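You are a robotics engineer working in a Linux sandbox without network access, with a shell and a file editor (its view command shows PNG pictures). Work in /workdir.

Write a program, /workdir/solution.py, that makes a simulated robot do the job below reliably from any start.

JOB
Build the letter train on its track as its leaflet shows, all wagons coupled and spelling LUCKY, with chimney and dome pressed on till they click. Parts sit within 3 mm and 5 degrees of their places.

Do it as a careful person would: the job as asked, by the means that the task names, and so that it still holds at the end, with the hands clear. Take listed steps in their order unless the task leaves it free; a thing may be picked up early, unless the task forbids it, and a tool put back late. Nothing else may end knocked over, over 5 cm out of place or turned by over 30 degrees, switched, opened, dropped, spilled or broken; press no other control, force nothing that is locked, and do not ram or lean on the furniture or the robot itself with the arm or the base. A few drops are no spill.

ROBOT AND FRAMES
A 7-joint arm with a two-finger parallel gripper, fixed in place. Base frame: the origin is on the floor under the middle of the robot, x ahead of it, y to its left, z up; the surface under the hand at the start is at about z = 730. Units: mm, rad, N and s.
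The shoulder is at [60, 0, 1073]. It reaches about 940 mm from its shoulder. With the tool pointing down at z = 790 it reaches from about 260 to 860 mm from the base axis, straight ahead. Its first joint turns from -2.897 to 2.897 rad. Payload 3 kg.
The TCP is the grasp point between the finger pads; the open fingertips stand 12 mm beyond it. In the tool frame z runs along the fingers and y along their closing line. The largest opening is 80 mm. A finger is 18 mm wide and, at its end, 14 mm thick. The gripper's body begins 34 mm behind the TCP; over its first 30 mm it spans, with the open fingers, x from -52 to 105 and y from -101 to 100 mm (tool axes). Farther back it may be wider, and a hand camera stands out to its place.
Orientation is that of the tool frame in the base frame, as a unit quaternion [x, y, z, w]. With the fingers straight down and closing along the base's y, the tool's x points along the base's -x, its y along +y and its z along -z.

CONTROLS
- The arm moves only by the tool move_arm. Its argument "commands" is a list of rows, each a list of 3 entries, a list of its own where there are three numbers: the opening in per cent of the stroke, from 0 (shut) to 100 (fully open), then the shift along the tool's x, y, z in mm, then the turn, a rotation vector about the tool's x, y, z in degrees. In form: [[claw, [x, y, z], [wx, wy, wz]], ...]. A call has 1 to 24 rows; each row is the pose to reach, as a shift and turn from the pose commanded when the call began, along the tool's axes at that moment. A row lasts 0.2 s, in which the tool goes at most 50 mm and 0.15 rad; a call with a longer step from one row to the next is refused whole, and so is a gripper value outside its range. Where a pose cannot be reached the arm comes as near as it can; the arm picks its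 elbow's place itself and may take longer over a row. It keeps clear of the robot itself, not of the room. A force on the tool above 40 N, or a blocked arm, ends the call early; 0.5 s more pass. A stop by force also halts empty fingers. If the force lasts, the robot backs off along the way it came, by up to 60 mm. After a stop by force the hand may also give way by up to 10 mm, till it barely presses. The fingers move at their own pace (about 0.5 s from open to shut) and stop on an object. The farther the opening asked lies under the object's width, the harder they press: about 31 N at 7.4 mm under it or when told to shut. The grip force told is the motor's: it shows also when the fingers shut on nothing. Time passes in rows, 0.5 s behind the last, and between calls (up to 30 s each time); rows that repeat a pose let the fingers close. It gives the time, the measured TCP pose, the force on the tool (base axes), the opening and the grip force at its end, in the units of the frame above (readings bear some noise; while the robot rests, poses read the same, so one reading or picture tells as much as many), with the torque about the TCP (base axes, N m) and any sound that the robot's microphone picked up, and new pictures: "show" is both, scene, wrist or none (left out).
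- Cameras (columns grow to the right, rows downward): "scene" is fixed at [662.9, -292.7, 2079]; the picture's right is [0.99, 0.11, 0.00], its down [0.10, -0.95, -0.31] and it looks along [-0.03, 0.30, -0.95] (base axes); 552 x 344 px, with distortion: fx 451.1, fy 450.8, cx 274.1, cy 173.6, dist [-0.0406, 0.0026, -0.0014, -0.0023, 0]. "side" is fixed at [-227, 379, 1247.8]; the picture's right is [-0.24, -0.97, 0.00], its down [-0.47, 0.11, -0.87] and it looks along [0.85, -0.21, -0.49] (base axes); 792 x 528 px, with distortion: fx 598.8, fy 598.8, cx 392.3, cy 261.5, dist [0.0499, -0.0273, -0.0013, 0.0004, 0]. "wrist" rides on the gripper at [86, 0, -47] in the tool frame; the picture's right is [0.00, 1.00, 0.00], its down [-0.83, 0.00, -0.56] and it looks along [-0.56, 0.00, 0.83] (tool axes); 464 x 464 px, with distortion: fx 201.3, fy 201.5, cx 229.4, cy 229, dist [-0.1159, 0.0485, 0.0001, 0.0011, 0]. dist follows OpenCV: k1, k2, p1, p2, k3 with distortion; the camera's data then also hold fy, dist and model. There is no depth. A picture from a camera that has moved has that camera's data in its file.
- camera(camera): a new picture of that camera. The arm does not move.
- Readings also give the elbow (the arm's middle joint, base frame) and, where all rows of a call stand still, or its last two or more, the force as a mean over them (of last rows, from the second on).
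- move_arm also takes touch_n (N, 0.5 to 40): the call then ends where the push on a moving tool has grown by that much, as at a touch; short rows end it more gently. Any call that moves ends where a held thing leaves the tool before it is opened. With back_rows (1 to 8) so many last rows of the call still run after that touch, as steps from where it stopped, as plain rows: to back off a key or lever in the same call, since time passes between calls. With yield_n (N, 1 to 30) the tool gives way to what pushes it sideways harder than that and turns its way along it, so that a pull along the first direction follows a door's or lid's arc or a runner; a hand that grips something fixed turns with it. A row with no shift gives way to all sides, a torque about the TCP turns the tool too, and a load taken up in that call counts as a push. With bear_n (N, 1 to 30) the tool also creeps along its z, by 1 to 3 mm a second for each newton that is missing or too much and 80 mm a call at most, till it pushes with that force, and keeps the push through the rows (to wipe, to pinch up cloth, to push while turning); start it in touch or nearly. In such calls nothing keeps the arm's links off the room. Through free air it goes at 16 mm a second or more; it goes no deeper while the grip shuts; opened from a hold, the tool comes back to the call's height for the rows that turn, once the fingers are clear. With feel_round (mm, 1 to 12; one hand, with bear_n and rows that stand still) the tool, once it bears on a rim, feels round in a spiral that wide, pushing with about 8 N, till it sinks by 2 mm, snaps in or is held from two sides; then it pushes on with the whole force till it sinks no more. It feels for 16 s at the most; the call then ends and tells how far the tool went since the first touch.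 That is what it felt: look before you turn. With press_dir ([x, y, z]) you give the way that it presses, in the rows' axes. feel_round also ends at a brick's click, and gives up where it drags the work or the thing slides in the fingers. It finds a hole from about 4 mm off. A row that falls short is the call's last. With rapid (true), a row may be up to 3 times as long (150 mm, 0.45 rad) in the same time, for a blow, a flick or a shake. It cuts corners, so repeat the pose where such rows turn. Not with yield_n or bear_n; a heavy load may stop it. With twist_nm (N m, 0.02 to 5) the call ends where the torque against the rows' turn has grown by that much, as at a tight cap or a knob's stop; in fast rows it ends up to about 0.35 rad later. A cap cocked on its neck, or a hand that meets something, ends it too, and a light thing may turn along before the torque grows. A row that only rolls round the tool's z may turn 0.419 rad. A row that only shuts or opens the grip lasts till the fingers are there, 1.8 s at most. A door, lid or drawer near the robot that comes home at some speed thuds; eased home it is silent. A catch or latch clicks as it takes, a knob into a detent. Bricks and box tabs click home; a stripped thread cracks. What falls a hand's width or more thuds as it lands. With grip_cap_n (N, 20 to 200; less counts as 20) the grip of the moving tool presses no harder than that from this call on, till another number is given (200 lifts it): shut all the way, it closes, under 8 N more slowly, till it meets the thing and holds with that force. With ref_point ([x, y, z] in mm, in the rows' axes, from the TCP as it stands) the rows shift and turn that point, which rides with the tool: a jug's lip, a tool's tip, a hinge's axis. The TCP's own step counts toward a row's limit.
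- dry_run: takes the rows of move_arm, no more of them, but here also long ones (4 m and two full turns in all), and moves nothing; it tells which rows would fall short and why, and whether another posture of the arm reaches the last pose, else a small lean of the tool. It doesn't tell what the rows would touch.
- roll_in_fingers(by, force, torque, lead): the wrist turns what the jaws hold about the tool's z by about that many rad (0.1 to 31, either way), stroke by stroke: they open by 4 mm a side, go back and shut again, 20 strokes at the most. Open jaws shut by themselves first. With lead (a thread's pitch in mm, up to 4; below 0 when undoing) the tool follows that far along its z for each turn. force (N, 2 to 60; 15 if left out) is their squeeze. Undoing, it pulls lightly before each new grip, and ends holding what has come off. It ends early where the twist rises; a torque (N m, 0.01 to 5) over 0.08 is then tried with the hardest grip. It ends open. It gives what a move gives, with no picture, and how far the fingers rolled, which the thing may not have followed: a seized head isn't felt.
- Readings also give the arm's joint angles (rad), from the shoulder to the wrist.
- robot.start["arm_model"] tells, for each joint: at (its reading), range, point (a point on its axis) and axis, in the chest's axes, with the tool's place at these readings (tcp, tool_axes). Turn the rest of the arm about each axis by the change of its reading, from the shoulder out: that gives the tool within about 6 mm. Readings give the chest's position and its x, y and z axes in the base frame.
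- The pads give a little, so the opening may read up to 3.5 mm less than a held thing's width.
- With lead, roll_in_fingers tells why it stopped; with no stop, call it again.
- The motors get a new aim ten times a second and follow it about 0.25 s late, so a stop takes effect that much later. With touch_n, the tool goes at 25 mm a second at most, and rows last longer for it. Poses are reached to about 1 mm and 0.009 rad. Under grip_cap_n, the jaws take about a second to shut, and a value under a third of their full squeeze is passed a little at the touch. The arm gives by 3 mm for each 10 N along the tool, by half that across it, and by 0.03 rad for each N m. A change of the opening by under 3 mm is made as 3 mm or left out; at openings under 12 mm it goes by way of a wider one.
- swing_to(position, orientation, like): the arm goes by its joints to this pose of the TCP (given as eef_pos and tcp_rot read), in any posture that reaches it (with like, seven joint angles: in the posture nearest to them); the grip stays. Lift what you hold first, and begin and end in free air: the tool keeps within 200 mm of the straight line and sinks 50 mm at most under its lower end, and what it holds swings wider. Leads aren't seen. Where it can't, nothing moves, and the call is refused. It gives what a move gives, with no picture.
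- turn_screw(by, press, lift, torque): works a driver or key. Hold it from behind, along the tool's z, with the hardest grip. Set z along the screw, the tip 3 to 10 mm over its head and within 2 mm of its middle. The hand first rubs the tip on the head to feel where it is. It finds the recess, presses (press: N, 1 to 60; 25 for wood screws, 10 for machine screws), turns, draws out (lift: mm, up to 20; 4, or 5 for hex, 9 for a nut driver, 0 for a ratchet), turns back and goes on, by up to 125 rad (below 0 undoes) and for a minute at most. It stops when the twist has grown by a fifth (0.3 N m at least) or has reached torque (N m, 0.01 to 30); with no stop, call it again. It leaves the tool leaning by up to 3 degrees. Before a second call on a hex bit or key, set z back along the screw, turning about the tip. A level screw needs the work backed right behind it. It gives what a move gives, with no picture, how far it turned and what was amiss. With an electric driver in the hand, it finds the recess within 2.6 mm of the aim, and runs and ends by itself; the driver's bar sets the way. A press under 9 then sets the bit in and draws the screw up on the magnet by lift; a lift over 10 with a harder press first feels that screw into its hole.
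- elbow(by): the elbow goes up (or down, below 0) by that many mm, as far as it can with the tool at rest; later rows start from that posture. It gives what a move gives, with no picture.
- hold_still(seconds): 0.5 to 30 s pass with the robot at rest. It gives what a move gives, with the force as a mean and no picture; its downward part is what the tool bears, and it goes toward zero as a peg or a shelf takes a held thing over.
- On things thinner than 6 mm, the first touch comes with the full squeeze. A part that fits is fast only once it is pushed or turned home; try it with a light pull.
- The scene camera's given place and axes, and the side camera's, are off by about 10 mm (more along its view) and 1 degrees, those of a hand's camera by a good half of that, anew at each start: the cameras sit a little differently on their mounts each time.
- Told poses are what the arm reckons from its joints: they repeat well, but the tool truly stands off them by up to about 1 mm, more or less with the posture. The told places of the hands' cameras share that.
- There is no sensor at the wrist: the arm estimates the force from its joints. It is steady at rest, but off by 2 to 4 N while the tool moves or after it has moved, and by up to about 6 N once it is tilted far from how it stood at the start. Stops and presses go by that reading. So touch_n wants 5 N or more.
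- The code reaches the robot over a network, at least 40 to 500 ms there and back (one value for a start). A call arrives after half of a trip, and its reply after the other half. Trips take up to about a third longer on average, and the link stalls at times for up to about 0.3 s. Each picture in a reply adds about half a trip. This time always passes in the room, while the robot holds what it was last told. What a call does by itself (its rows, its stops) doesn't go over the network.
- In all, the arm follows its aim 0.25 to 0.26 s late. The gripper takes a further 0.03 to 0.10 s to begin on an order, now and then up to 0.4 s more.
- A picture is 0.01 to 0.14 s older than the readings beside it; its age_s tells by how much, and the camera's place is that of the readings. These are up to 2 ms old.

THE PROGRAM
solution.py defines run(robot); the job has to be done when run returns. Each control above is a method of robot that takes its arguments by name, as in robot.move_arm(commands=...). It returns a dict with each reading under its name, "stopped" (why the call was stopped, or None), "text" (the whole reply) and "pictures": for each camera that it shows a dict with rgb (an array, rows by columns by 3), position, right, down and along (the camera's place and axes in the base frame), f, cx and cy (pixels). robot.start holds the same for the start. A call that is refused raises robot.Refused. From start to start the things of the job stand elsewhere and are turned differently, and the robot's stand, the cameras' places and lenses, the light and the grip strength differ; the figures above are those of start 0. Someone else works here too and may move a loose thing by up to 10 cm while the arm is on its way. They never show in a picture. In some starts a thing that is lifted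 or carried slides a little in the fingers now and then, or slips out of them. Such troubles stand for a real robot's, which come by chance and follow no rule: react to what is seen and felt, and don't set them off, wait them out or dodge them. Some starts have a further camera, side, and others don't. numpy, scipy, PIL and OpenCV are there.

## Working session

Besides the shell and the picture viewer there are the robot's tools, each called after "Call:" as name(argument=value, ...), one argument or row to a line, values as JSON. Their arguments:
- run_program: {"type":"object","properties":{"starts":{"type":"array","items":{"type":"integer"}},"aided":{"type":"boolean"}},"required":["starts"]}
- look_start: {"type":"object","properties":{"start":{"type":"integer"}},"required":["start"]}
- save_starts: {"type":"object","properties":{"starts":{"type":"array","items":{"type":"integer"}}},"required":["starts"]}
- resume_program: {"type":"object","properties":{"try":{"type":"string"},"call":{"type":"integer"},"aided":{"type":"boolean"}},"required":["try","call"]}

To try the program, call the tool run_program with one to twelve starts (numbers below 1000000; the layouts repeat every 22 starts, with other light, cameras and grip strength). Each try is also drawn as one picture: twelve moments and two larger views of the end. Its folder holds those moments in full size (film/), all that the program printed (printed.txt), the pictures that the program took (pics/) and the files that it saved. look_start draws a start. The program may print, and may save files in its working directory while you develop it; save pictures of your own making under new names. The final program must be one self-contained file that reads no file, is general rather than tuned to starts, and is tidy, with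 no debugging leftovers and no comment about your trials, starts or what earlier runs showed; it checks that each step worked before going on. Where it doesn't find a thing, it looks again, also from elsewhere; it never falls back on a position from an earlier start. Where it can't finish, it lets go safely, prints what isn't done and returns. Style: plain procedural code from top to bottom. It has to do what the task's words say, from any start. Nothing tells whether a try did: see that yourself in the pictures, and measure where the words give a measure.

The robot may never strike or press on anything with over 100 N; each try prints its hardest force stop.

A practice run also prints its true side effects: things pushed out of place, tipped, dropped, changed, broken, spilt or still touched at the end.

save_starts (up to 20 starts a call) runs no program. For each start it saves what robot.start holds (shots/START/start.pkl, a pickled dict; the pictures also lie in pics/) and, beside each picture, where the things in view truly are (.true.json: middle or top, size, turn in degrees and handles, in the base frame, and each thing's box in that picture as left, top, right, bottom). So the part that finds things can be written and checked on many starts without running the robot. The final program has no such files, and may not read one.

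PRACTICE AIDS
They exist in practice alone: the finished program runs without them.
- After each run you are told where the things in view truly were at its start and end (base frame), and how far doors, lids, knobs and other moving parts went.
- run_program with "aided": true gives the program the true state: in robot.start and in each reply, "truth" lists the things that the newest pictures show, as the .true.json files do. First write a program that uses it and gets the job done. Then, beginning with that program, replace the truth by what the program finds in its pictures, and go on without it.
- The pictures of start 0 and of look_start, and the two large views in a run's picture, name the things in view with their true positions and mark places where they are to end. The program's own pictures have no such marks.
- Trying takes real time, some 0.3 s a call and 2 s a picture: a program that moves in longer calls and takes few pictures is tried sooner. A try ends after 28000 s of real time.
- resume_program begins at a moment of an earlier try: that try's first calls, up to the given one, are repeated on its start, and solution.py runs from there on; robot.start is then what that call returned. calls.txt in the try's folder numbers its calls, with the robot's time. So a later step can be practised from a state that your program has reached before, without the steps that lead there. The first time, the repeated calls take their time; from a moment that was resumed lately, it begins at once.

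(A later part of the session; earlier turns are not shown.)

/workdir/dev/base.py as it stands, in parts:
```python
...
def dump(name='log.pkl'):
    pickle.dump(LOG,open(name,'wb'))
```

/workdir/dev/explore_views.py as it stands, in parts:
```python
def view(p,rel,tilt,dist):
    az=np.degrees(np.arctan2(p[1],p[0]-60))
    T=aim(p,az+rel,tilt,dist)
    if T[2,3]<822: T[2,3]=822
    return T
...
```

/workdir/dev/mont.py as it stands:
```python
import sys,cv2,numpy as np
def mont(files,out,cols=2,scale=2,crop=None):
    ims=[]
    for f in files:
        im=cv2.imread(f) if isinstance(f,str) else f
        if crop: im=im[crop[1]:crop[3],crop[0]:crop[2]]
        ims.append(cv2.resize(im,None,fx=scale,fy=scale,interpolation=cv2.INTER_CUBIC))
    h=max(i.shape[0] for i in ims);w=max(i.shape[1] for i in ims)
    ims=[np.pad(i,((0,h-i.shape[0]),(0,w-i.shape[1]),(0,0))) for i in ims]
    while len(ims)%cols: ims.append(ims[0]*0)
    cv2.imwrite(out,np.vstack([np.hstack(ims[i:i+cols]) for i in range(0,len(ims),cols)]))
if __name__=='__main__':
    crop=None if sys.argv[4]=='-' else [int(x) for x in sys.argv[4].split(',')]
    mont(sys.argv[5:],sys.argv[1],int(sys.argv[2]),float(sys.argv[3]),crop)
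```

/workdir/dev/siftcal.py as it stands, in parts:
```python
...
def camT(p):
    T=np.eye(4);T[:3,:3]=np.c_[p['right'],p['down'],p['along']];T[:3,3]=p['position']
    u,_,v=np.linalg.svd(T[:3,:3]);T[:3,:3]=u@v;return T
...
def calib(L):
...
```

View /tmp/a.png

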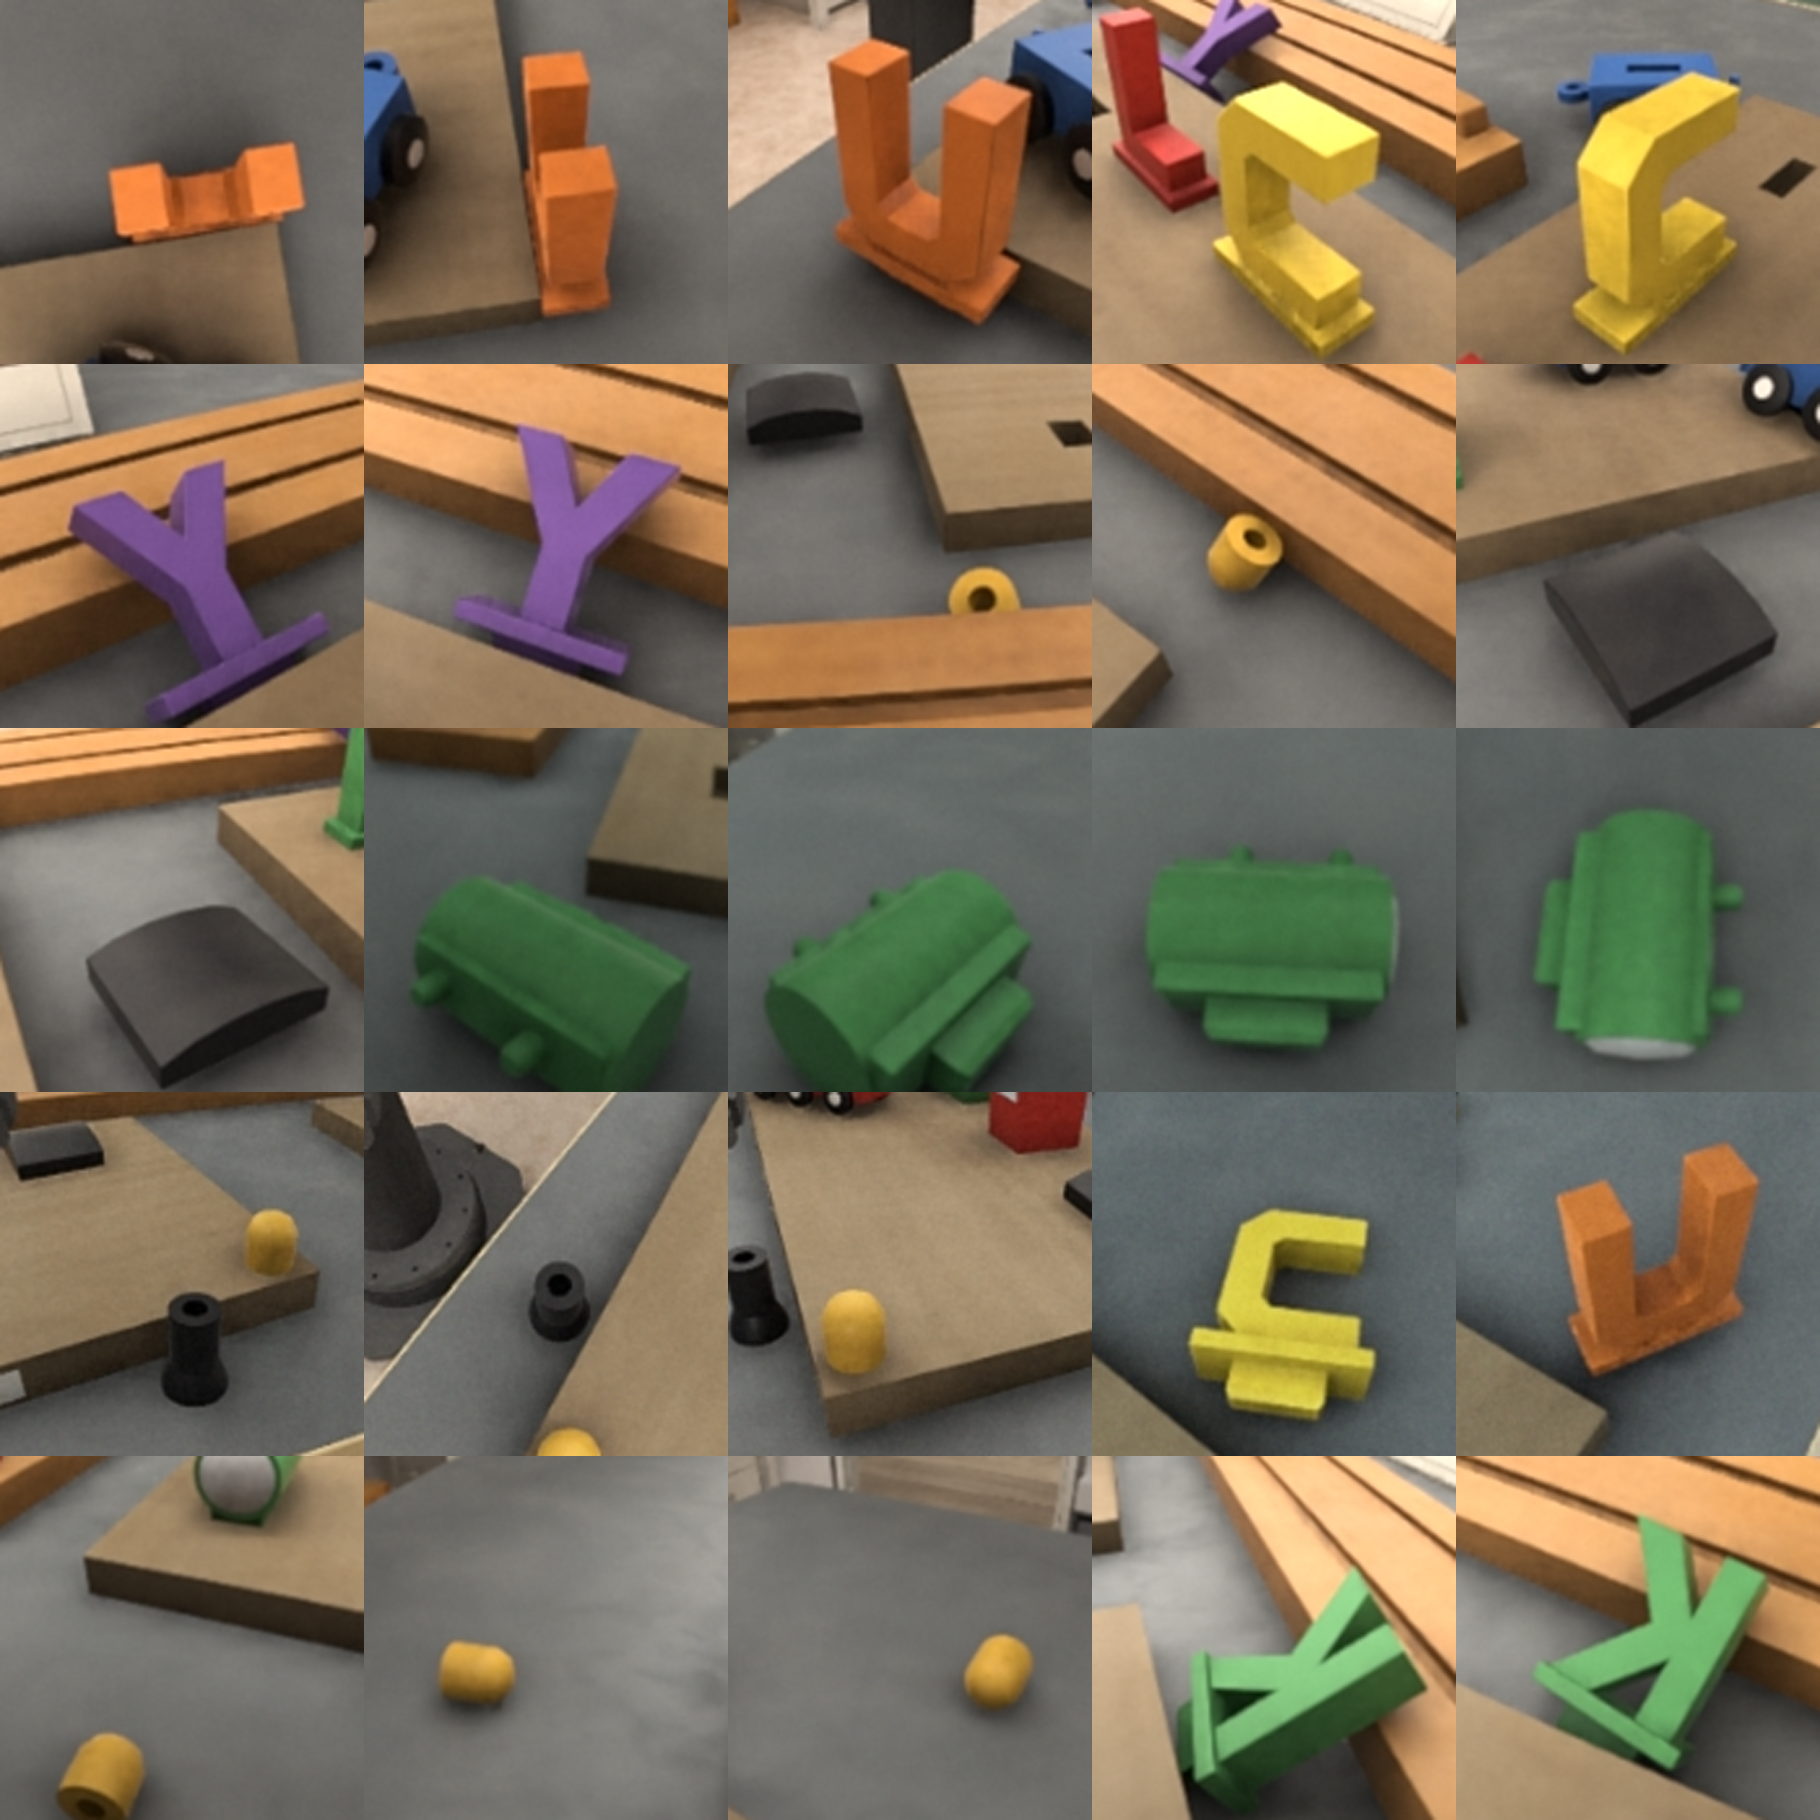

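View /tmp/b.png

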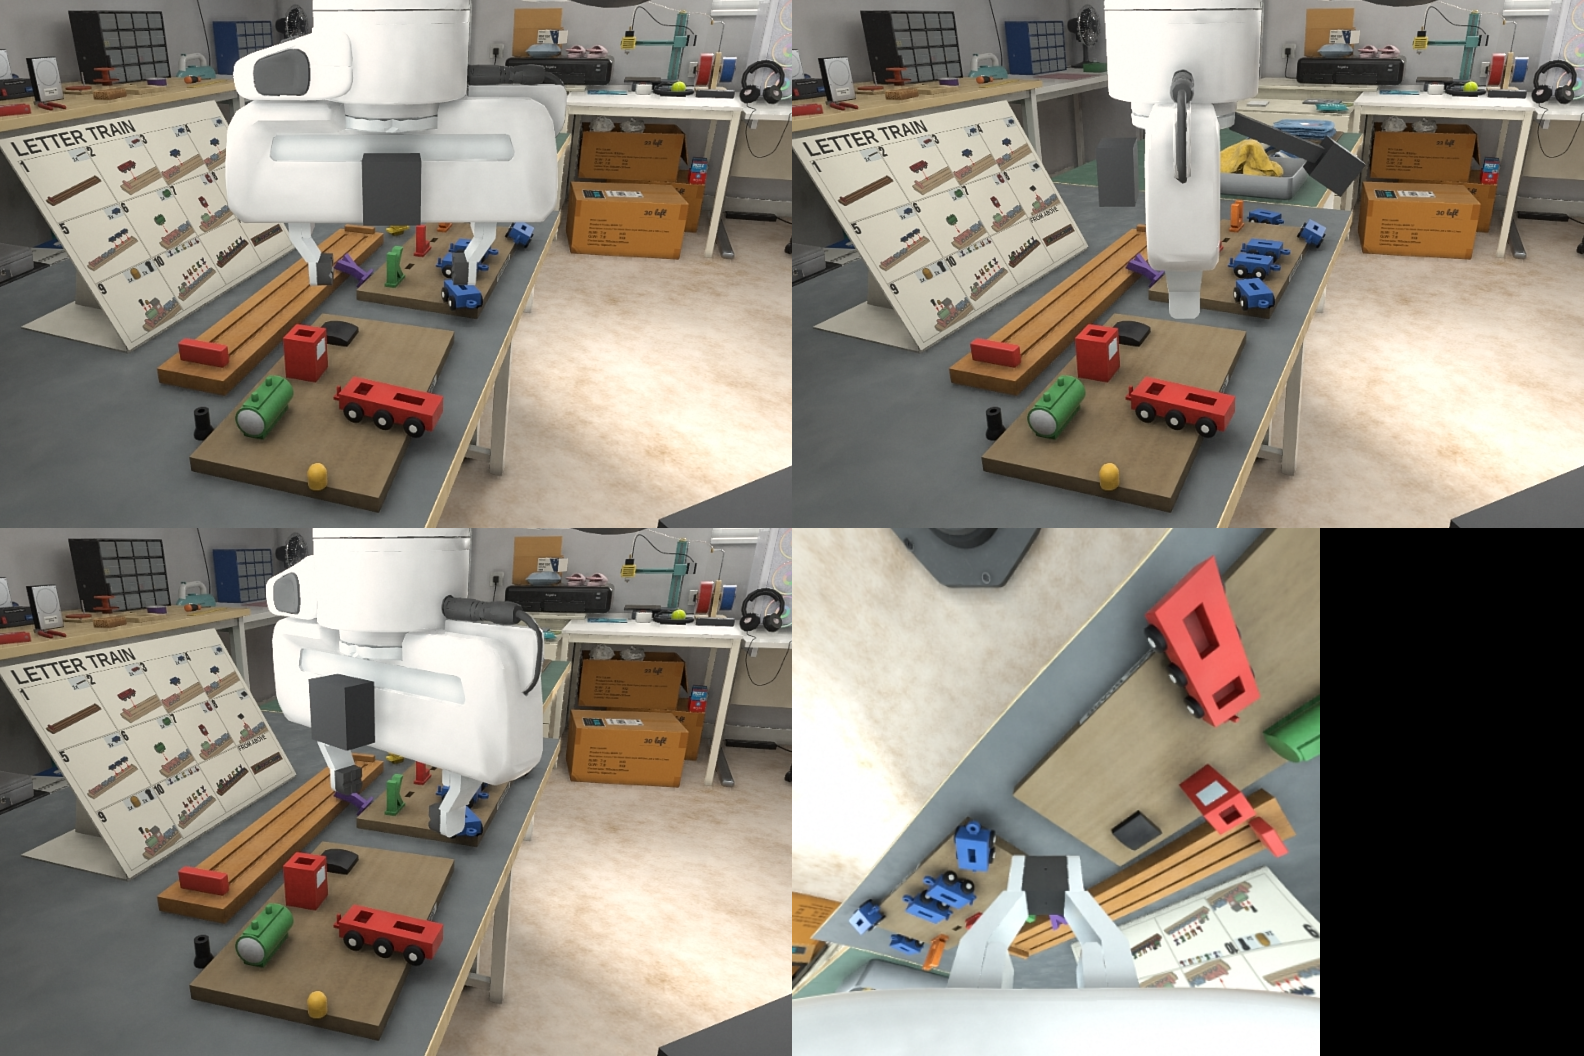

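```bash
cd /workdir
cat > dev/geo.py <<'E'
import numpy as np, cv2
from scipy.spatial.transform import Rotation
from types import SimpleNamespace as Bag

def unit(v):
    v = np.asarray(v, float)
    return v / np.maximum(np.linalg.norm(v, axis=-1, keepdims=True), 1e-12)
def frame(position=(0, 0, 0), rotation=None):
    T = np.eye(4); T[:3, 3] = position
    if rotation is not None: T[:3, :3] = rotation
    return T
def turn(axis, degrees):
    return cv2.Rodrigues(unit(axis) * np.radians(degrees))[0]
def inverse(T):
    return frame(-T[:3, :3].T @ T[:3, 3], T[:3, :3].T)
def apply(T, points):
    return np.asarray(points, float) @ T[:3, :3].T + T[:3, 3]
def twist(x):
    return frame(x[:3], cv2.Rodrigues(np.asarray(x[3:], float))[0])
def untwist(T):
    return np.r_[T[:3, 3], Rotation.from_matrix(T[:3, :3]).as_rotvec()]
X,Y,Z=np.eye(3)

def loft(rings, paint=None):
    rings = np.array(rings, float)
    m, n = rings.shape[:2]
    centre = rings.mean((0, 1))
    nxt = np.roll(rings, -1, 1)
    sides = unit(np.cross(nxt[1:] - rings[:-1], rings[1:] - nxt[:-1]))
    caps = unit(np.cross(rings, nxt).sum(1)[[0, -1]])
    normals = np.vstack([caps[:1], sides.reshape(-1, 3), caps[1:]])
    anchors = np.vstack([rings[0, :1], rings[:-1].reshape(-1, 3), rings[-1, :1]])
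    normals *= np.sign(((anchors - centre) * normals).sum(1))[:, None]
    sides = normals[1:-1].reshape(m - 1, n, 3)
    bands = np.concatenate([np.tile(normals[0], (1, n, 1)), sides, np.tile(normals[-1], (1, n, 1))])
    around = np.stack([rings, nxt, bands[:-1], bands[1:]], 2).reshape(-1, 4, 3)
    along = np.stack([rings[:-1], rings[1:], sides, np.roll(sides, 1, 1)], 2).reshape(-1, 4, 3)
    return Bag(corners=rings.reshape(-1, 3), planes=np.c_[normals, -(normals * anchors).sum(1)],
               edges=np.vstack([around, along]), paint=paint)
def rect(x0, x1, y0, y1, z):
    return [(x0, y0, z), (x1, y0, z), (x1, y1, z), (x0, y1, z)]
def box(x0, x1, y0, y1, z0, z1, paint=None):
    return loft([rect(x0, x1, y0, y1, z0), rect(x0, x1, y0, y1, z1)], paint)
def circle(centre, axis, radius, n=20):
    a = 2 * np.pi * np.arange(n)[:, None] / n
    u, v = np.roll(axis, 1), np.roll(axis, 2)
    return np.array(centre) + radius * (1 + 3.3 / n ** 2) * (np.cos(a) * u + np.sin(a) * v)
def lathe(centre, axis, profile, paint=None, n=20):
    return loft([circle(np.array(centre) + h * axis, axis, r, n) for h, r in profile], paint)
def slab(outline, half, paint=None):
    return loft([[(x, y, z) for x, z in outline] for y in (-half, half)], paint)
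def tenon(hx, hy, depth, chamfer, rise, x=0):
    return loft([rect(x-hx + c, x+hx - c, c - hy, hy - c, z) for z, c in ((-depth, chamfer), (rise - depth, 0), (0, 0))])
def mark(outline, normal, paint=None):
    o = np.array(outline, float)
    nn = np.tile(np.array(normal,float), (len(o), 1))
    return Bag(corners=o, edges=np.stack([o, np.roll(o, -1, 0), nn, nn], 1), paint=paint, normal=np.array(normal,float))
def depth_in(model, points):
    """Signed distance estimate to each solid."""
    return np.maximum.reduceat(points @ model.planes[:, :3].T + model.planes[:, 3], model.starts, axis=1)
def assemble(solids, marks=(), spacing=2.0, like=None):
    m = Bag(solids=solids, marks=marks, planes=np.vstack([s.planes for s in solids]),
            starts=np.cumsum([0] + [len(s.planes) for s in solids[:-1]]),
            corners=np.vstack([s.corners for s in solids]))
    m.middle = (m.corners.min(0) + m.corners.max(0)) / 2
    m.radius = np.linalg.norm(m.corners - m.middle, axis=1).max()
    items = list(solids) + list(marks)
    E = np.vstack([s.edges for s in items])
    owner = np.concatenate([np.full(len(s.edges), i) for i, s in enumerate(items)])
    length = np.linalg.norm(E[:, 1] - E[:, 0], axis=1)
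    if like is None:
        count = np.maximum(np.round(length / spacing), 1).astype(int)
        which = np.repeat(np.arange(len(E)), count)
        t = np.concatenate([(np.arange(c) + .5) / c for c in count])
        e = E[which]; p = e[:, 0] + t[:, None] * (e[:, 1] - e[:, 0]); d = unit(e[:, 1] - e[:, 0])
        a = (np.arange(12) + .37) * np.pi / 6
        u = e[:, 2]; v = np.cross(d, u)
        ring = p[:, None] + .15 * (np.cos(a)[:, None] * u[:, None] + np.sin(a)[:, None] * v[:, None])
        inside = (depth_in(m, ring.reshape(-1, 3)).min(1) < 0).reshape(len(p), 12).sum(1)
        sharp = (e[:, 2] * e[:, 3]).sum(1) < .87
        keep = np.where(owner[which] >= len(solids), inside < 9, np.where(sharp, (inside != 6) & (inside < 11), inside <= 6))
        m.which, m.t = which[keep], t[keep]
        m.share = (length / count)[m.which]
        m.hollow = inside[keep] > 6
    else:
        m.which, m.t, m.share, m.hollow = like.which, like.t, like.share, like.hollow
    e = E[m.which]
    m.points = e[:, 0] + m.t[:, None] * (e[:, 1] - e[:, 0])
    m.tangents = unit(e[:, 1] - e[:, 0]); m.left, m.right = e[:, 2], e[:, 3]
    m.owner = owner[m.which]
    m.sharp = ((m.left * m.right).sum(1) < .87) | (m.owner >= len(solids))
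    return m
def blocked(model, eye, points, slack=.6):
    """Whether the model hides the points from the eye (all in the model's frame)."""
    rays = points - eye
    at_eye = (model.planes[:, :3] @ eye + model.planes[:, 3] + .03).astype(np.float32)
    rate = (model.planes[:, :3] @ rays.T).astype(np.float32)
    rate[np.abs(rate) < 1e-6] = 1e-6
    t = -at_eye[:, None] / rate
    enter = np.maximum.reduceat(np.where(rate < 0, t, 0), model.starts)
    leave = np.minimum.reduceat(np.where(rate > 0, t, 1 - slack / np.linalg.norm(rays, axis=1).astype(np.float32)), model.starts)
    return (enter < np.minimum(leave, 1 - slack / np.linalg.norm(rays, axis=1))).any(0)

def make_view(p):
    u, _, v = np.linalg.svd(np.c_[p['right'], p['down'], p['along']])
    img = p['rgb'].astype(np.float32)
    return Bag(told=frame(p['position'], u @ v), f=np.array([p['f'], p['fy']]), c=np.array([p['cx'], p['cy']]),
               dist=np.array(p['dist']), rgb=p['rgb'], img=cv2.GaussianBlur(img,(0,0),.6), size=np.array(img.shape[1::-1]))
def project(view, q):
    z = np.maximum(q[..., 2], 1e-3)
    x, y = np.clip(q[..., 0] / z,-3,3), np.clip(q[..., 1] / z,-3,3)
    k1, k2, p1, p2, _ = view.dist
    r2 = x * x + y * y
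    k = 1 + r2 * (k1 + k2 * r2)
    return np.stack([x * k + 2 * p1 * x * y + p2 * (r2 + 2 * x * x), y * k + 2 * p2 * x * y + p1 * (r2 + 2 * y * y)], -1) * view.f + view.c
def seen_edges(model, view, T, others=()):
    """T: model to camera. others: (model, to camera)."""
    eye = inverse(T)[:3, 3]
    ray = unit(eye - model.points)
    a, b = (ray * model.left).sum(1), (ray * model.right).sum(1)
    rim = a * b < 0
    i = np.flatnonzero(np.where(model.sharp, np.maximum(a, b) > .05, rim))
    q = apply(T, model.points[i]); uv = project(view, q)
    ok = (q[:, 2] > 15) & (uv > 4).all(1) & (uv < view.size - 5).all(1)
    i, q = i[ok], q[ok]
    if len(i):
        ok = ~blocked(model, eye, model.points[i]); i, q = i[ok], q[ok]
    for other, U in others:
        if not len(i): break
        c = apply(U, other.middle); d = unit(q)
        near = np.flatnonzero(np.linalg.norm(np.cross(d, c), axis=1) < other.radius)
        if len(near):
            V = inverse(U); ok = np.ones(len(i), bool)
            ok[near] = ~blocked(other, V[:3, 3], apply(V, q[near]), 1.5)
            i, q = i[ok], q[ok]
    return i, rim[i]
def measure(model, view, T, i, reach):
    q = apply(T, model.points[i]); uv = project(view, q)
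    d = project(view, q + .05 * model.tangents[i] @ T[:3, :3].T) - uv
    px = np.linalg.norm(d, axis=1) / .05
    d = unit(d); n = np.c_[-d[:, 1], d[:, 0]]
    s = np.arange(-reach - 1, reach + 1.01, .5)
    prof = 0
    for o in (-.8, 0, .8):
        at = (uv[:, None] + o * d[:, None] + s[:, None] * n[:, None]).astype(np.float32)
        prof = prof + cv2.remap(view.img, at[..., 0], at[..., 1], cv2.INTER_CUBIC, borderMode=cv2.BORDER_REPLICATE) / 3
    g = np.linalg.norm(prof[:, 2:] - prof[:, :-2], axis=2)
    s = s[2:-2]; mid = g[:, 1:-1]
    peak = (mid >= g[:, :-2]) & (mid > g[:, 2:])
    score = peak * mid / (mid + 15) * np.exp(-.5 * (s / (.6 * reach)) ** 2)
    k = score.argmax(1); r = np.arange(len(k))
    g0, g1, g2 = g[r, k], g[r, k + 1], g[r, k + 2]
    off = s[k] + .25 * (g0 - g2) / np.minimum(g0 - 2 * g1 + g2, -1e-6)
    w = peak[r, k] * g1 ** 2 / (g1 ** 2 + 10 ** 2) * np.minimum(px * model.share[i] / 2.5, 1)
    return uv + off[:, None] * n, n, w
E
cat > dev/pmodels.py <<'E'
from geo import *
DIMS={
'wagon':dict(hx=28,hy=17,z0=5,z1=28,wx=15,wr=11,wy0=17.3,wy1=22.3,hr=4.5,wc=1,rx=36.5,rr=7.5,ri=3.5,rz0=13,rz1=18,nk=4,tz0=7,tz1=11,tx=42,ty=5,px=37,pr=2.5,pz=22,sx=14,sy=4.5),
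'chassis':dict(hx=50,hy=17,z0=5,z1=28,wx0=-32,wx1=0,wx2=32,wr=11,wy0=17.3,wy1=22.3,hr=4.5,wc=1,tz0=7,tz1=11,tx=65,ty=5,px=59,pr=2.5,pz=22,a0=-33,a1=-3,ay=7,b0=24,b1=40,by=11),
'boiler':dict(hx=30,r=17,zc=19,fx=27,fy=10,dx=28,dy=8,dz=38,p0=-19,p1=10,pr=3.5,pz=46,tx=14,ty=6,td=10,tc=1.5,tr=2,gr=14,gx=33,gr2=8),
'cab':dict(hx=18,hy=18.5,z1=52,sx=8,sy=10,w0=-11,w1=11,wz0=27,wz1=44,wy=18.9),
'roof':dict(hx=21,hy=24,e=6,top=13),
'chimney':dict(r0=7.5,z1=18,r1=10.5,z2=26,z3=29,hr=3.5),
'dome':dict(r=8.5,z1=12,z2=20,hr=3.5,k=1),
'L':dict(px=23,py=9,pz=4,hy=7,x0=-18,x1=-6,x2=18,z1=15,top=53),
'U':dict(px=23,py=9,pz=4,hy=7,x0=21,x1=9,z1=15,top=53,cx=13,cz=12,ix=6,iz=18),
'C':dict(px=23,py=9,pz=4,hy=7,x0=-20,x1=-8,x2=19,z1=15,z2=42,top=53,cx=-11,cz=13,cz2=44,ix=-5,iz=18,iz2=39,tx=13,ty=4,td=10,tc=1.5,tr=2),
'K':dict(px=23,py=9,pz=4,hy=7,x0=-20,x1=-8,top=53,a0=7,a1=22,az0=30,az1=17,b0=7,b1=22,bz0=25,bz1=38),
'Y':dict(px=23,py=9,pz=4,hy=7,x0=6,z1=24,top=53,a0=9,a1=22,vz=34),
'track':dict(hx=272,hy=45,z1=19,g0=16.5,g1=23.5,gx0=-238,gx1=250,b0=-252,b1=-238,by=30,bz=46,bc=2,e0=252,e1=264,ey=28,ez=29,ec=1.5),
}
def wheels(d,xs):
    s=[];m=[]
    for x in xs:
        for k in (-1,1):
            s.append(lathe((x,0,d.wr),Y,[(k*d.wy0,d.wr),(k*(d.wy1-d.wc),d.wr),(k*d.wy1,d.wr-d.wc)],'black'))
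            m.append(mark(circle((x,k*(d.wy1+.3),d.wr),Y,d.hr,12),k*Y,'white'))
    return s,m
def hook(d):
    return [box(d.hx,d.tx,-d.ty,d.ty,d.tz0,d.tz1),lathe((d.px,0,0),Z,[(d.tz1,d.pr),(d.pz-1,d.pr),(d.pz,d.pr-.8)],n=16)]
def build(name,D,like=None):
    d=Bag(**D);m=[];sp=2
    if name=='wagon':
        s,m=wheels(d,(-d.wx,d.wx))
        s+=[box(-d.hx,d.hx,-d.hy,d.hy,d.z0,d.z1),lathe((-d.rx,0,0),Z,[(d.rz0,d.rr),(d.rz1,d.rr)]),box(-d.rx+5,-d.hx,-d.nk,d.nk,d.rz0,d.rz1)]+hook(d)
        m+=[mark(rect(-d.sx,d.sx,-d.sy,d.sy,d.z1),Z),mark(circle((-d.rx,0,d.rz1),Z,d.ri,12),Z)]
    if name=='chassis':
        s,m=wheels(d,(d.wx0,d.wx1,d.wx2))
        s+=[box(-d.hx,d.hx,-d.hy,d.hy,d.z0,d.z1)]+hook(d)
        m+=[mark(rect(d.a0,d.a1,-d.ay,d.ay,d.z1),Z),mark(rect(d.b0,d.b1,-d.by,d.by,d.z1),Z)]
    if name=='boiler':
        s=[lathe((0,0,d.zc),X,[(-d.hx,d.r),(d.hx,d.r)],n=32),box(-d.fx,d.fx,-d.fy,d.fy,0,10),box(-d.dx,d.dx,-d.dy,d.dy,28,d.dz),
           tenon(d.tx,d.ty,d.td,d.tc,d.tr),lathe((0,0,d.zc),X,[(-d.hx,d.gr),(-d.hx-1,d.gr),(-d.gx,d.gr2)],'white',24)]
        s+=[lathe((x,0,0),Z,[(d.dz,d.pr),(d.pz-1,d.pr),(d.pz,d.pr-.8)],n=16) for x in (d.p0,d.p1)]
    if name=='cab':
        s=[box(-d.hx,d.hx,-d.hy,d.hy,0,d.z1),tenon(7,10,10,1.5,2)]
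        m=[mark(rect(-d.sx,d.sx,-d.sy,d.sy,d.z1),Z)]+[mark([(d.w0,k*d.wy,d.wz0),(d.w1,k*d.wy,d.wz0),(d.w1,k*d.wy,d.wz1),(d.w0,k*d.wy,d.wz1)],k*Y,'white') for k in (-1,1)]
    if name=='roof':
        o=[(-d.hy,0)]+[(y*d.hy,d.top-(d.top-d.e)*y*y) for y in np.linspace(-1,1,11)]+[(d.hy,0)]
        s=[loft([[(x,y,z) for y,z in o] for x in (-d.hx,d.hx)]),tenon(7,9,8,1.5,2)]
    if name=='chimney':
        s=[lathe((0,0,0),Z,[(0,d.r0),(d.z1,d.r0)],n=24),lathe((0,0,0),Z,[(d.z1,d.r0),(d.z2,d.r1),(d.z3,d.r1)],n=24)];m=[mark(circle((0,0,0),Z,d.hr,12),-Z)]
    if name=='dome':
        a=np.radians([0,20,40,60,80])
        s=[lathe((0,0,0),Z,[(0,d.r)]+[(d.z1+(d.z2-d.z1)*np.sin(t),d.r*np.cos(t)**d.k) for t in a],n=24)];m=[mark(circle((0,0,0),Z,d.hr,12),-Z)]
    if name in 'LUCKY':
        t=Bag(**DIMS['C']) if name!='C' else d
        s=[box(-d.px,d.px,-d.py,d.py,0,d.pz),tenon(t.tx,t.ty,t.td,t.tc,t.tr)];p=d.pz
        def R(x0,x1,z0,z1): return [(x0,z0),(x1,z0),(x1,z1),(x0,z1)]
        def mir(o): return [(-x,z) for x,z in o]
        if name=='L': O=[R(d.x0,d.x1,p,d.top),R(d.x1,d.x2,p,d.z1)]
        if name=='U':
            a=[(d.x1,d.iz),(d.x0,d.cz),(d.x0,d.top),(d.x1,d.top)];b=[(d.ix,d.z1),(d.cx,p),(d.x0,d.cz),(d.x1,d.iz)]
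            O=[a,b,mir(a),mir(b),[(-d.cx,p),(d.cx,p),(d.ix,d.z1),(-d.ix,d.z1)]]
        if name=='C':
            O=[[(d.cx,p),(d.x2,p),(d.x2,d.z1),(d.ix,d.z1)],[(d.cx,p),(d.ix,d.z1),(d.x1,d.iz),(d.x0,d.cz)],[(d.x0,d.cz),(d.x1,d.iz),(d.x1,d.iz2),(d.x0,d.cz2)],
               [(d.x0,d.cz2),(d.x1,d.iz2),(d.ix,d.z2),(d.cx,d.top)],[(d.ix,d.z2),(d.x2,d.z2),(d.x2,d.top),(d.cx,d.top)]]
        if name=='K': O=[R(d.x0,d.x1,p,d.top),[(-10,d.az1),(d.a1,d.top),(d.a0,d.top),(-10,d.az0)],[(d.b0,p),(d.b1,p),(-10,d.bz1),(-10,d.bz0)]]
        if name=='Y':
            a=[(d.x0,d.z1),(d.a1,d.top),(d.a0,d.top),(0,d.vz),(0,d.z1)];O=[R(-d.x0,d.x0,p,d.z1),a,mir(a)]
        s+=[slab(o,d.hy) for o in O]
    if name=='track':
        sp=4
        s=[box(-d.hx,d.hx,-d.hy,d.hy,0,d.z1),
           loft([rect(d.b0+c,d.b1-c,c-d.by,d.by-c,z) for z,c in ((d.z1,0),(d.bz-d.bc,0),(d.bz,d.bc))],'red'),
           loft([rect(d.e0+c,d.e1-c,c-d.ey,d.ey-c,z) for z,c in ((d.z1,0),(d.ez-d.ec,0),(d.ez,d.ec))])]
        m=[mark(rect(d.gx0,d.gx1,k*d.g0,k*d.g1,d.z1),Z) for k in (-1,1)]
    return assemble(s,m,sp,like)
E
cat > dev/dimfit.py <<'E'
import pickle,json,sys,os
from pmodels import *
from siftcal import calib
from mont import mont
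NAMES={'display track':'track','engine chassis':'chassis','engine boiler':'boiler','engine cab':'cab','cab roof':'roof','train wagon':'wagon','red letter':'L','orange letter':'U','yellow letter':'C','green letter':'K','purple letter':'Y','engine chimney':'chimney'}
def load(run):
    L=[r for r in pickle.load(open(f'/workdir/runs/{run}/log.pkl','rb')) if 'wrist' in r['pictures']]
    f=f'/workdir/runs/{run}/he.npy'
    if not os.path.exists(f): np.save(f,calib(L))
    H=twist(np.load(f));V=[make_view(r['pictures']['wrist']) for r in L]
    for v,r in zip(V,L): v.pose=v.told@H; v.r=r
    return V
def draw(v,model,T,scale=5,half=None):
    i,rim=seen_edges(model,v,T);uv=project(v,apply(T,model.points[i]))
    c=project(v,apply(T,model.middle)[None])[0]
    h=half or model.radius*v.f[0]/np.linalg.norm(apply(T,model.middle))*1.15
    s=200/h
    M=np.array([[-s,0,200+s*c[0]],[0,-s,200+s*c[1]]])
    im=cv2.warpAffine(v.rgb[:,:,::-1].copy(),M,(400,400),flags=cv2.INTER_CUBIC)
    im=(255*(im/255.)**.75).astype(np.uint8)
    for p in uv@M[:,:2].T+M[:,2]: cv2.circle(im,tuple(np.round(p*16).astype(int)),14,(255,255,0) if True else 0,-1,cv2.LINE_AA,4)
    return im
def pick(V,T,model,n=10,far=200):
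    o=[]
    for v in V:
        q=apply(inverse(v.pose)@T,model.middle);uv=project(v,q[None])[0]
        if q[2]>0 and np.linalg.norm(q)<far and 90<uv[0]<370 and 60<uv[1]<290: o.append((np.linalg.norm(q),v))
    return [v for _,v in sorted(o,key=lambda a:a[0])[:n]]
def fit(name,D,inst,free=None,sched=(5,4,3,3,2,2,2,1.5,1.5,1.5),prior=1.5,vsig=(.25,.001)):
    """inst: list of [T,views]; per-view nuisance pose"""
    D=dict(D);D0=dict(D);keys=list(D) if free is None else free;K=len(keys)
    obs=[(a,v) for a,(T,V) in enumerate(inst) for v in V];N=K+6*len(inst)+6*len(obs)
    nu=np.zeros((len(obs),6))
    for it,reach in enumerate(sched):
        m=build(name,D);dP=[(build(name,{**D,k:D[k]+.05},m).points-m.points)/.05 for k in keys]
        A=np.zeros((N,N));b=np.zeros(N);rs=[]
        for o,(a,v) in enumerate(obs):
            T=twist(nu[o])@inverse(v.pose)@inst[a][0]
            i,rim=seen_edges(m,v,T)
            if len(i)<5: continue
            tg,n,w=measure(m,v,T,i,reach)
            P=m.points[i];q=apply(T,P);uv=project(v,q);r=((tg-uv)*n).sum(1)
            G=np.stack([((project(v,q+.01*e)-uv)*n).sum(1)/.01 for e in np.eye(3)],1);Gm=G@T[:3,:3]
            w=w/(1+(r/(.25*reach))**2)**2/.3**2*.3;rs.append(r[w>.3])
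            J=np.hstack([np.stack([(Gm*d[i]).sum(1) for d in dP],1) if K else np.zeros((len(i),0)),Gm,np.cross(P,Gm),G,np.cross(q,G)])
            ix=np.r_[0:K,K+6*a:K+6*a+6,K+6*len(inst)+6*o:K+6*len(inst)+6*o+6]
            A[np.ix_(ix,ix)]+=J.T@(J*w[:,None]);b[ix]+=J.T@(w*r)
        pw=np.r_[np.full(K,1/prior**2 if it>=2 else 1e4),np.tile([.01]*3+[20]*3,len(inst)),np.tile([vsig[0]**-2]*3+[vsig[1]**-2]*3,len(obs))]
        A+=np.diag(pw);b-=pw*np.r_[[D[k]-D0[k] for k in keys],np.zeros(6*len(inst)),nu.ravel()]
        x=np.linalg.solve(A,b)
        for j,k in enumerate(keys): D[k]+=x[j]
        for a in range(len(inst)): inst[a][0]=inst[a][0]@twist(x[K+6*a:K+6*a+6])
        nu+=x[K+6*len(inst):].reshape(-1,6)
    sd=np.sqrt(np.diag(np.linalg.inv(A)))[:K];m=build(name,D)
    print(name,'rms',np.concatenate(rs).std().round(2),'nu',nu[:,:3].std().round(2),' '.join(f'{k}={D[k]:.2f}'+('?' if s>.2 else '') for k,s in zip(keys,sd)))
    for T,_ in inst: print('   mid',apply(T,m.middle).round(1),'org z',T[2,3].round(2),'ypr',Rotation.from_matrix(T[:3,:3]).as_euler('ZYX',degrees=True).round(1))
    ims=[draw(v,m,twist(nu[o])@inverse(v.pose)@inst[a][0]) for o,(a,v) in enumerate(obs)]
    return D,ims
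def place(name,c,yaw,pitch=0,roll=0):
    m=build(name,DIMS[name]);R=Rotation.from_euler('ZYX',[yaw,pitch,roll],degrees=True).as_matrix()
    return frame(np.array(c)-R@m.middle,R),m
def I(V,name,c,yaw,pitch=0,roll=0,n=8,far=200):
    T,m=place(name,c,yaw,pitch,roll);return [T,pick(V,T,m,n,far)]
E
cd dev; cat > d1.py <<'E'
from dimfit import *
V=load('005_start0');V20=load('006_start20');V18=load('006_start18');V5=load('006_start5');V10=load('006_start10');V21=load('006_start21')
out=[]
def do(name,inst,show=(0,2,4),**k):
    D,ims=fit(name,DIMS[name],inst,**k);D,ims=fit(name,D,inst,sched=(3,2,2,2,1.5,1.5,1.5));out.extend(ims[i] for i in show);R[name]=D
R={}
do('wagon',[I(V,'wagon',(535,65,761),20),I(V,'wagon',(603,10,761),48),I(V20,'wagon',(680,-53,761),-161)],show=(0,1,2,4))
do('chassis',[I(V5,'chassis',(-86,471,761),-135)],show=(0,1,2,4))
do('boiler',[I(V,'boiler',(357,422,765),-45),I(V18,'boiler',(302,670,746),-158,0,79)],show=(0,2,9,10))
do('cab',[I(V,'cab',(429,349,768),-45,n=12)],show=(0,2))
do('roof',[I(V,'roof',(492,286,749),-45),I(V20,'roof',(457,247,740),54)],show=(0,9))
mont(out,'/tmp/a.png',4,1.15);pickle.dump(R,open('R1.pkl','wb'))
E
time python3 d1.py
```

```text
343 5163 14.153149913023015 [-3.51 -0.03  2.23] [ 0.239  0.122 -0.214]
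180 2723 36.101254351496756 [0.79 1.39 0.96] [ 0.38   0.236 -0.397]
1 11 0.07165136993217788 [-4.11  8.89 20.3 ] [ 1.133  0.978 -1.062]
124 1624 28.086410266287608 [  0.52   3.8  -13.95] [ 0.191 -0.112 -0.036]
21 337 0.5507728023542032 [ 1.89 -5.69 -2.88] [-0.373  0.075 -0.405]
53 872 17.44271325624203 [-0.93 -2.92  4.95] [-0.563 -0.285  0.497]
wagon rms 0.22 nu 0.17 hx=27.90 hy=17.92 z0=4.93? z1=27.57 wx=15.02 wr=10.77 wy0=17.97 wy1=22.56 hr=4.13 wc=0.50 rx=36.99 rr=7.23 ri=3.20 rz0=14.07 rz1=18.97 nk=4.13 tz0=6.34? tz1=10.34 tx=41.76 ty=5.09 px=36.94 pr=2.47 pz=22.17 sx=12.39 sy=4.30
   mid [535.1  64.6 760.7] org z 746.92 ypr [19.5 -0.  -0.1]
   mid [602.5  10.1 760.5] org z 746.79 ypr [47.7 -0.  -0.2]
   mid [679.8 -52.6 761.3] org z 747.61 ypr [-161.    -0.2    1.6]
wagon rms 0.21 nu 0.13 hx=27.91 hy=17.96 z0=4.64? z1=27.50 wx=15.01 wr=10.72 wy0=17.96 wy1=22.56 hr=4.06 wc=0.38 rx=37.03 rr=7.23 ri=3.18 rz0=14.03 rz1=18.96 nk=4.13 tz0=5.89? tz1=10.22 tx=41.75 ty=5.06 px=36.96 pr=2.47 pz=22.10 sx=12.35 sy=4.30
   mid [535.1  64.6 760.6] org z 746.92 ypr [19.5 -0.  -0.2]
   mid [602.5  10.1 760.5] org z 746.77 ypr [47.7 -0.1 -0.1]
   mid [679.8 -52.3 761.5] org z 747.8 ypr [-1.61e+02 -1.00e-01  1.50e+00]
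chassis rms 0.17 nu 0.11 hx=50.68 hy=17.89 z0=8.67 z1=27.36 wx0=-32.86 wx1=0.01 wx2=32.95 wr=10.72 wy0=18.06 wy1=22.73 hr=3.99 wc=0.71 tz0=8.88? tz1=11.94? tx=64.36 ty=5.07 px=59.36 pr=2.60 pz=21.47? a0=-35.17 a1=-4.58 ay=6.32 b0=23.59 b1=38.27 by=10.31
   mid [-85.7 470.6 761.2] org z 747.53 ypr [-135.5   -0.     0. ]
chassis rms 0.18 nu 0.11 hx=50.68 hy=17.89 z0=8.74 z1=27.39 wx0=-32.87 wx1=0.01 wx2=32.96 wr=10.73 wy0=18.05 wy1=22.80 hr=4.04 wc=0.80 tz0=8.83? tz1=12.23 tx=64.24 ty=4.94 px=59.77 pr=2.46 pz=21.58? a0=-35.18 a1=-4.58 ay=6.32 b0=23.59 b1=38.26 by=10.31
   mid [-85.6 470.7 761.2] org z 747.5 ypr [-135.5   -0.     0. ]
boiler rms 0.21 nu 0.14 hx=30.07 r=16.96 zc=19.82 fx=27.78 fy=10.57 dx=27.83 dy=8.07 dz=37.50 p0=-18.72 p1=10.28 pr=3.17 pz=46.13 tx=14.31? ty=5.26? td=9.82? tc=1.56? tr=2.37? gr=14.56 gx=32.56? gr2=8.33?
   mid [357.5 420.9 764.8] org z 746.63 ypr [-45.2   0.    0. ]
   mid [301.9 669.9 746.3] org z 742.56 ypr [-157.4   -0.4   78. ]
boiler rms 0.21 nu 0.1 hx=29.96 r=16.94 zc=19.84 fx=27.73 fy=10.66 dx=27.74 dy=8.05 dz=37.46 p0=-18.41 p1=10.66 pr=3.20 pz=45.88 tx=14.64? ty=4.96? td=9.82? tc=1.61? tr=2.44? gr=14.53 gx=32.56 gr2=8.27?
   mid [357.5 420.8 764.7] org z 746.69 ypr [-45.2   0.1   0.1]
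   mid [302.2 669.9 746.3] org z 742.49 ypr [-157.2   -0.4   77.8]
cab rms 0.18 nu 0.15 hx=17.82 hy=18.82 z1=51.59 sx=7.36 sy=10.33 w0=-11.14 w1=11.19 wz0=25.55 wz1=44.29 wy=19.30
   mid [428.8 349.  767.8] org z 746.96 ypr [-45.2  -0.    0. ]
cab rms 0.18 nu 0.15 hx=17.82 hy=18.82 z1=51.59 sx=7.34 sy=10.33 w0=-11.14 w1=11.19 wz0=25.53 wz1=44.28 wy=19.30
   mid [428.8 349.  767.8] org z 746.96 ypr [-45.2  -0.    0. ]
roof rms 0.2 nu 0.14 hx=20.92 hy=23.93 e=7.42 top=12.58
   mid [492.2 285.3 749.2] org z 746.86 ypr [-45.2  -0.   -0.2]
   mid [457.3 247.3 739.3] org z 736.98 ypr [53.6 -0.3  2.7]
roof rms 0.19 nu 0.13 hx=20.90 hy=23.92 e=7.43 top=12.56
   mid [492.2 285.3 749.2] org z 746.88 ypr [-45.2   0.   -0.2]
   mid [457.3 247.3 739.2] org z 736.88 ypr [53.5 -0.2  2.8]
real	0m31.180s
user	0m44.071s
sys	0m3.057s
```

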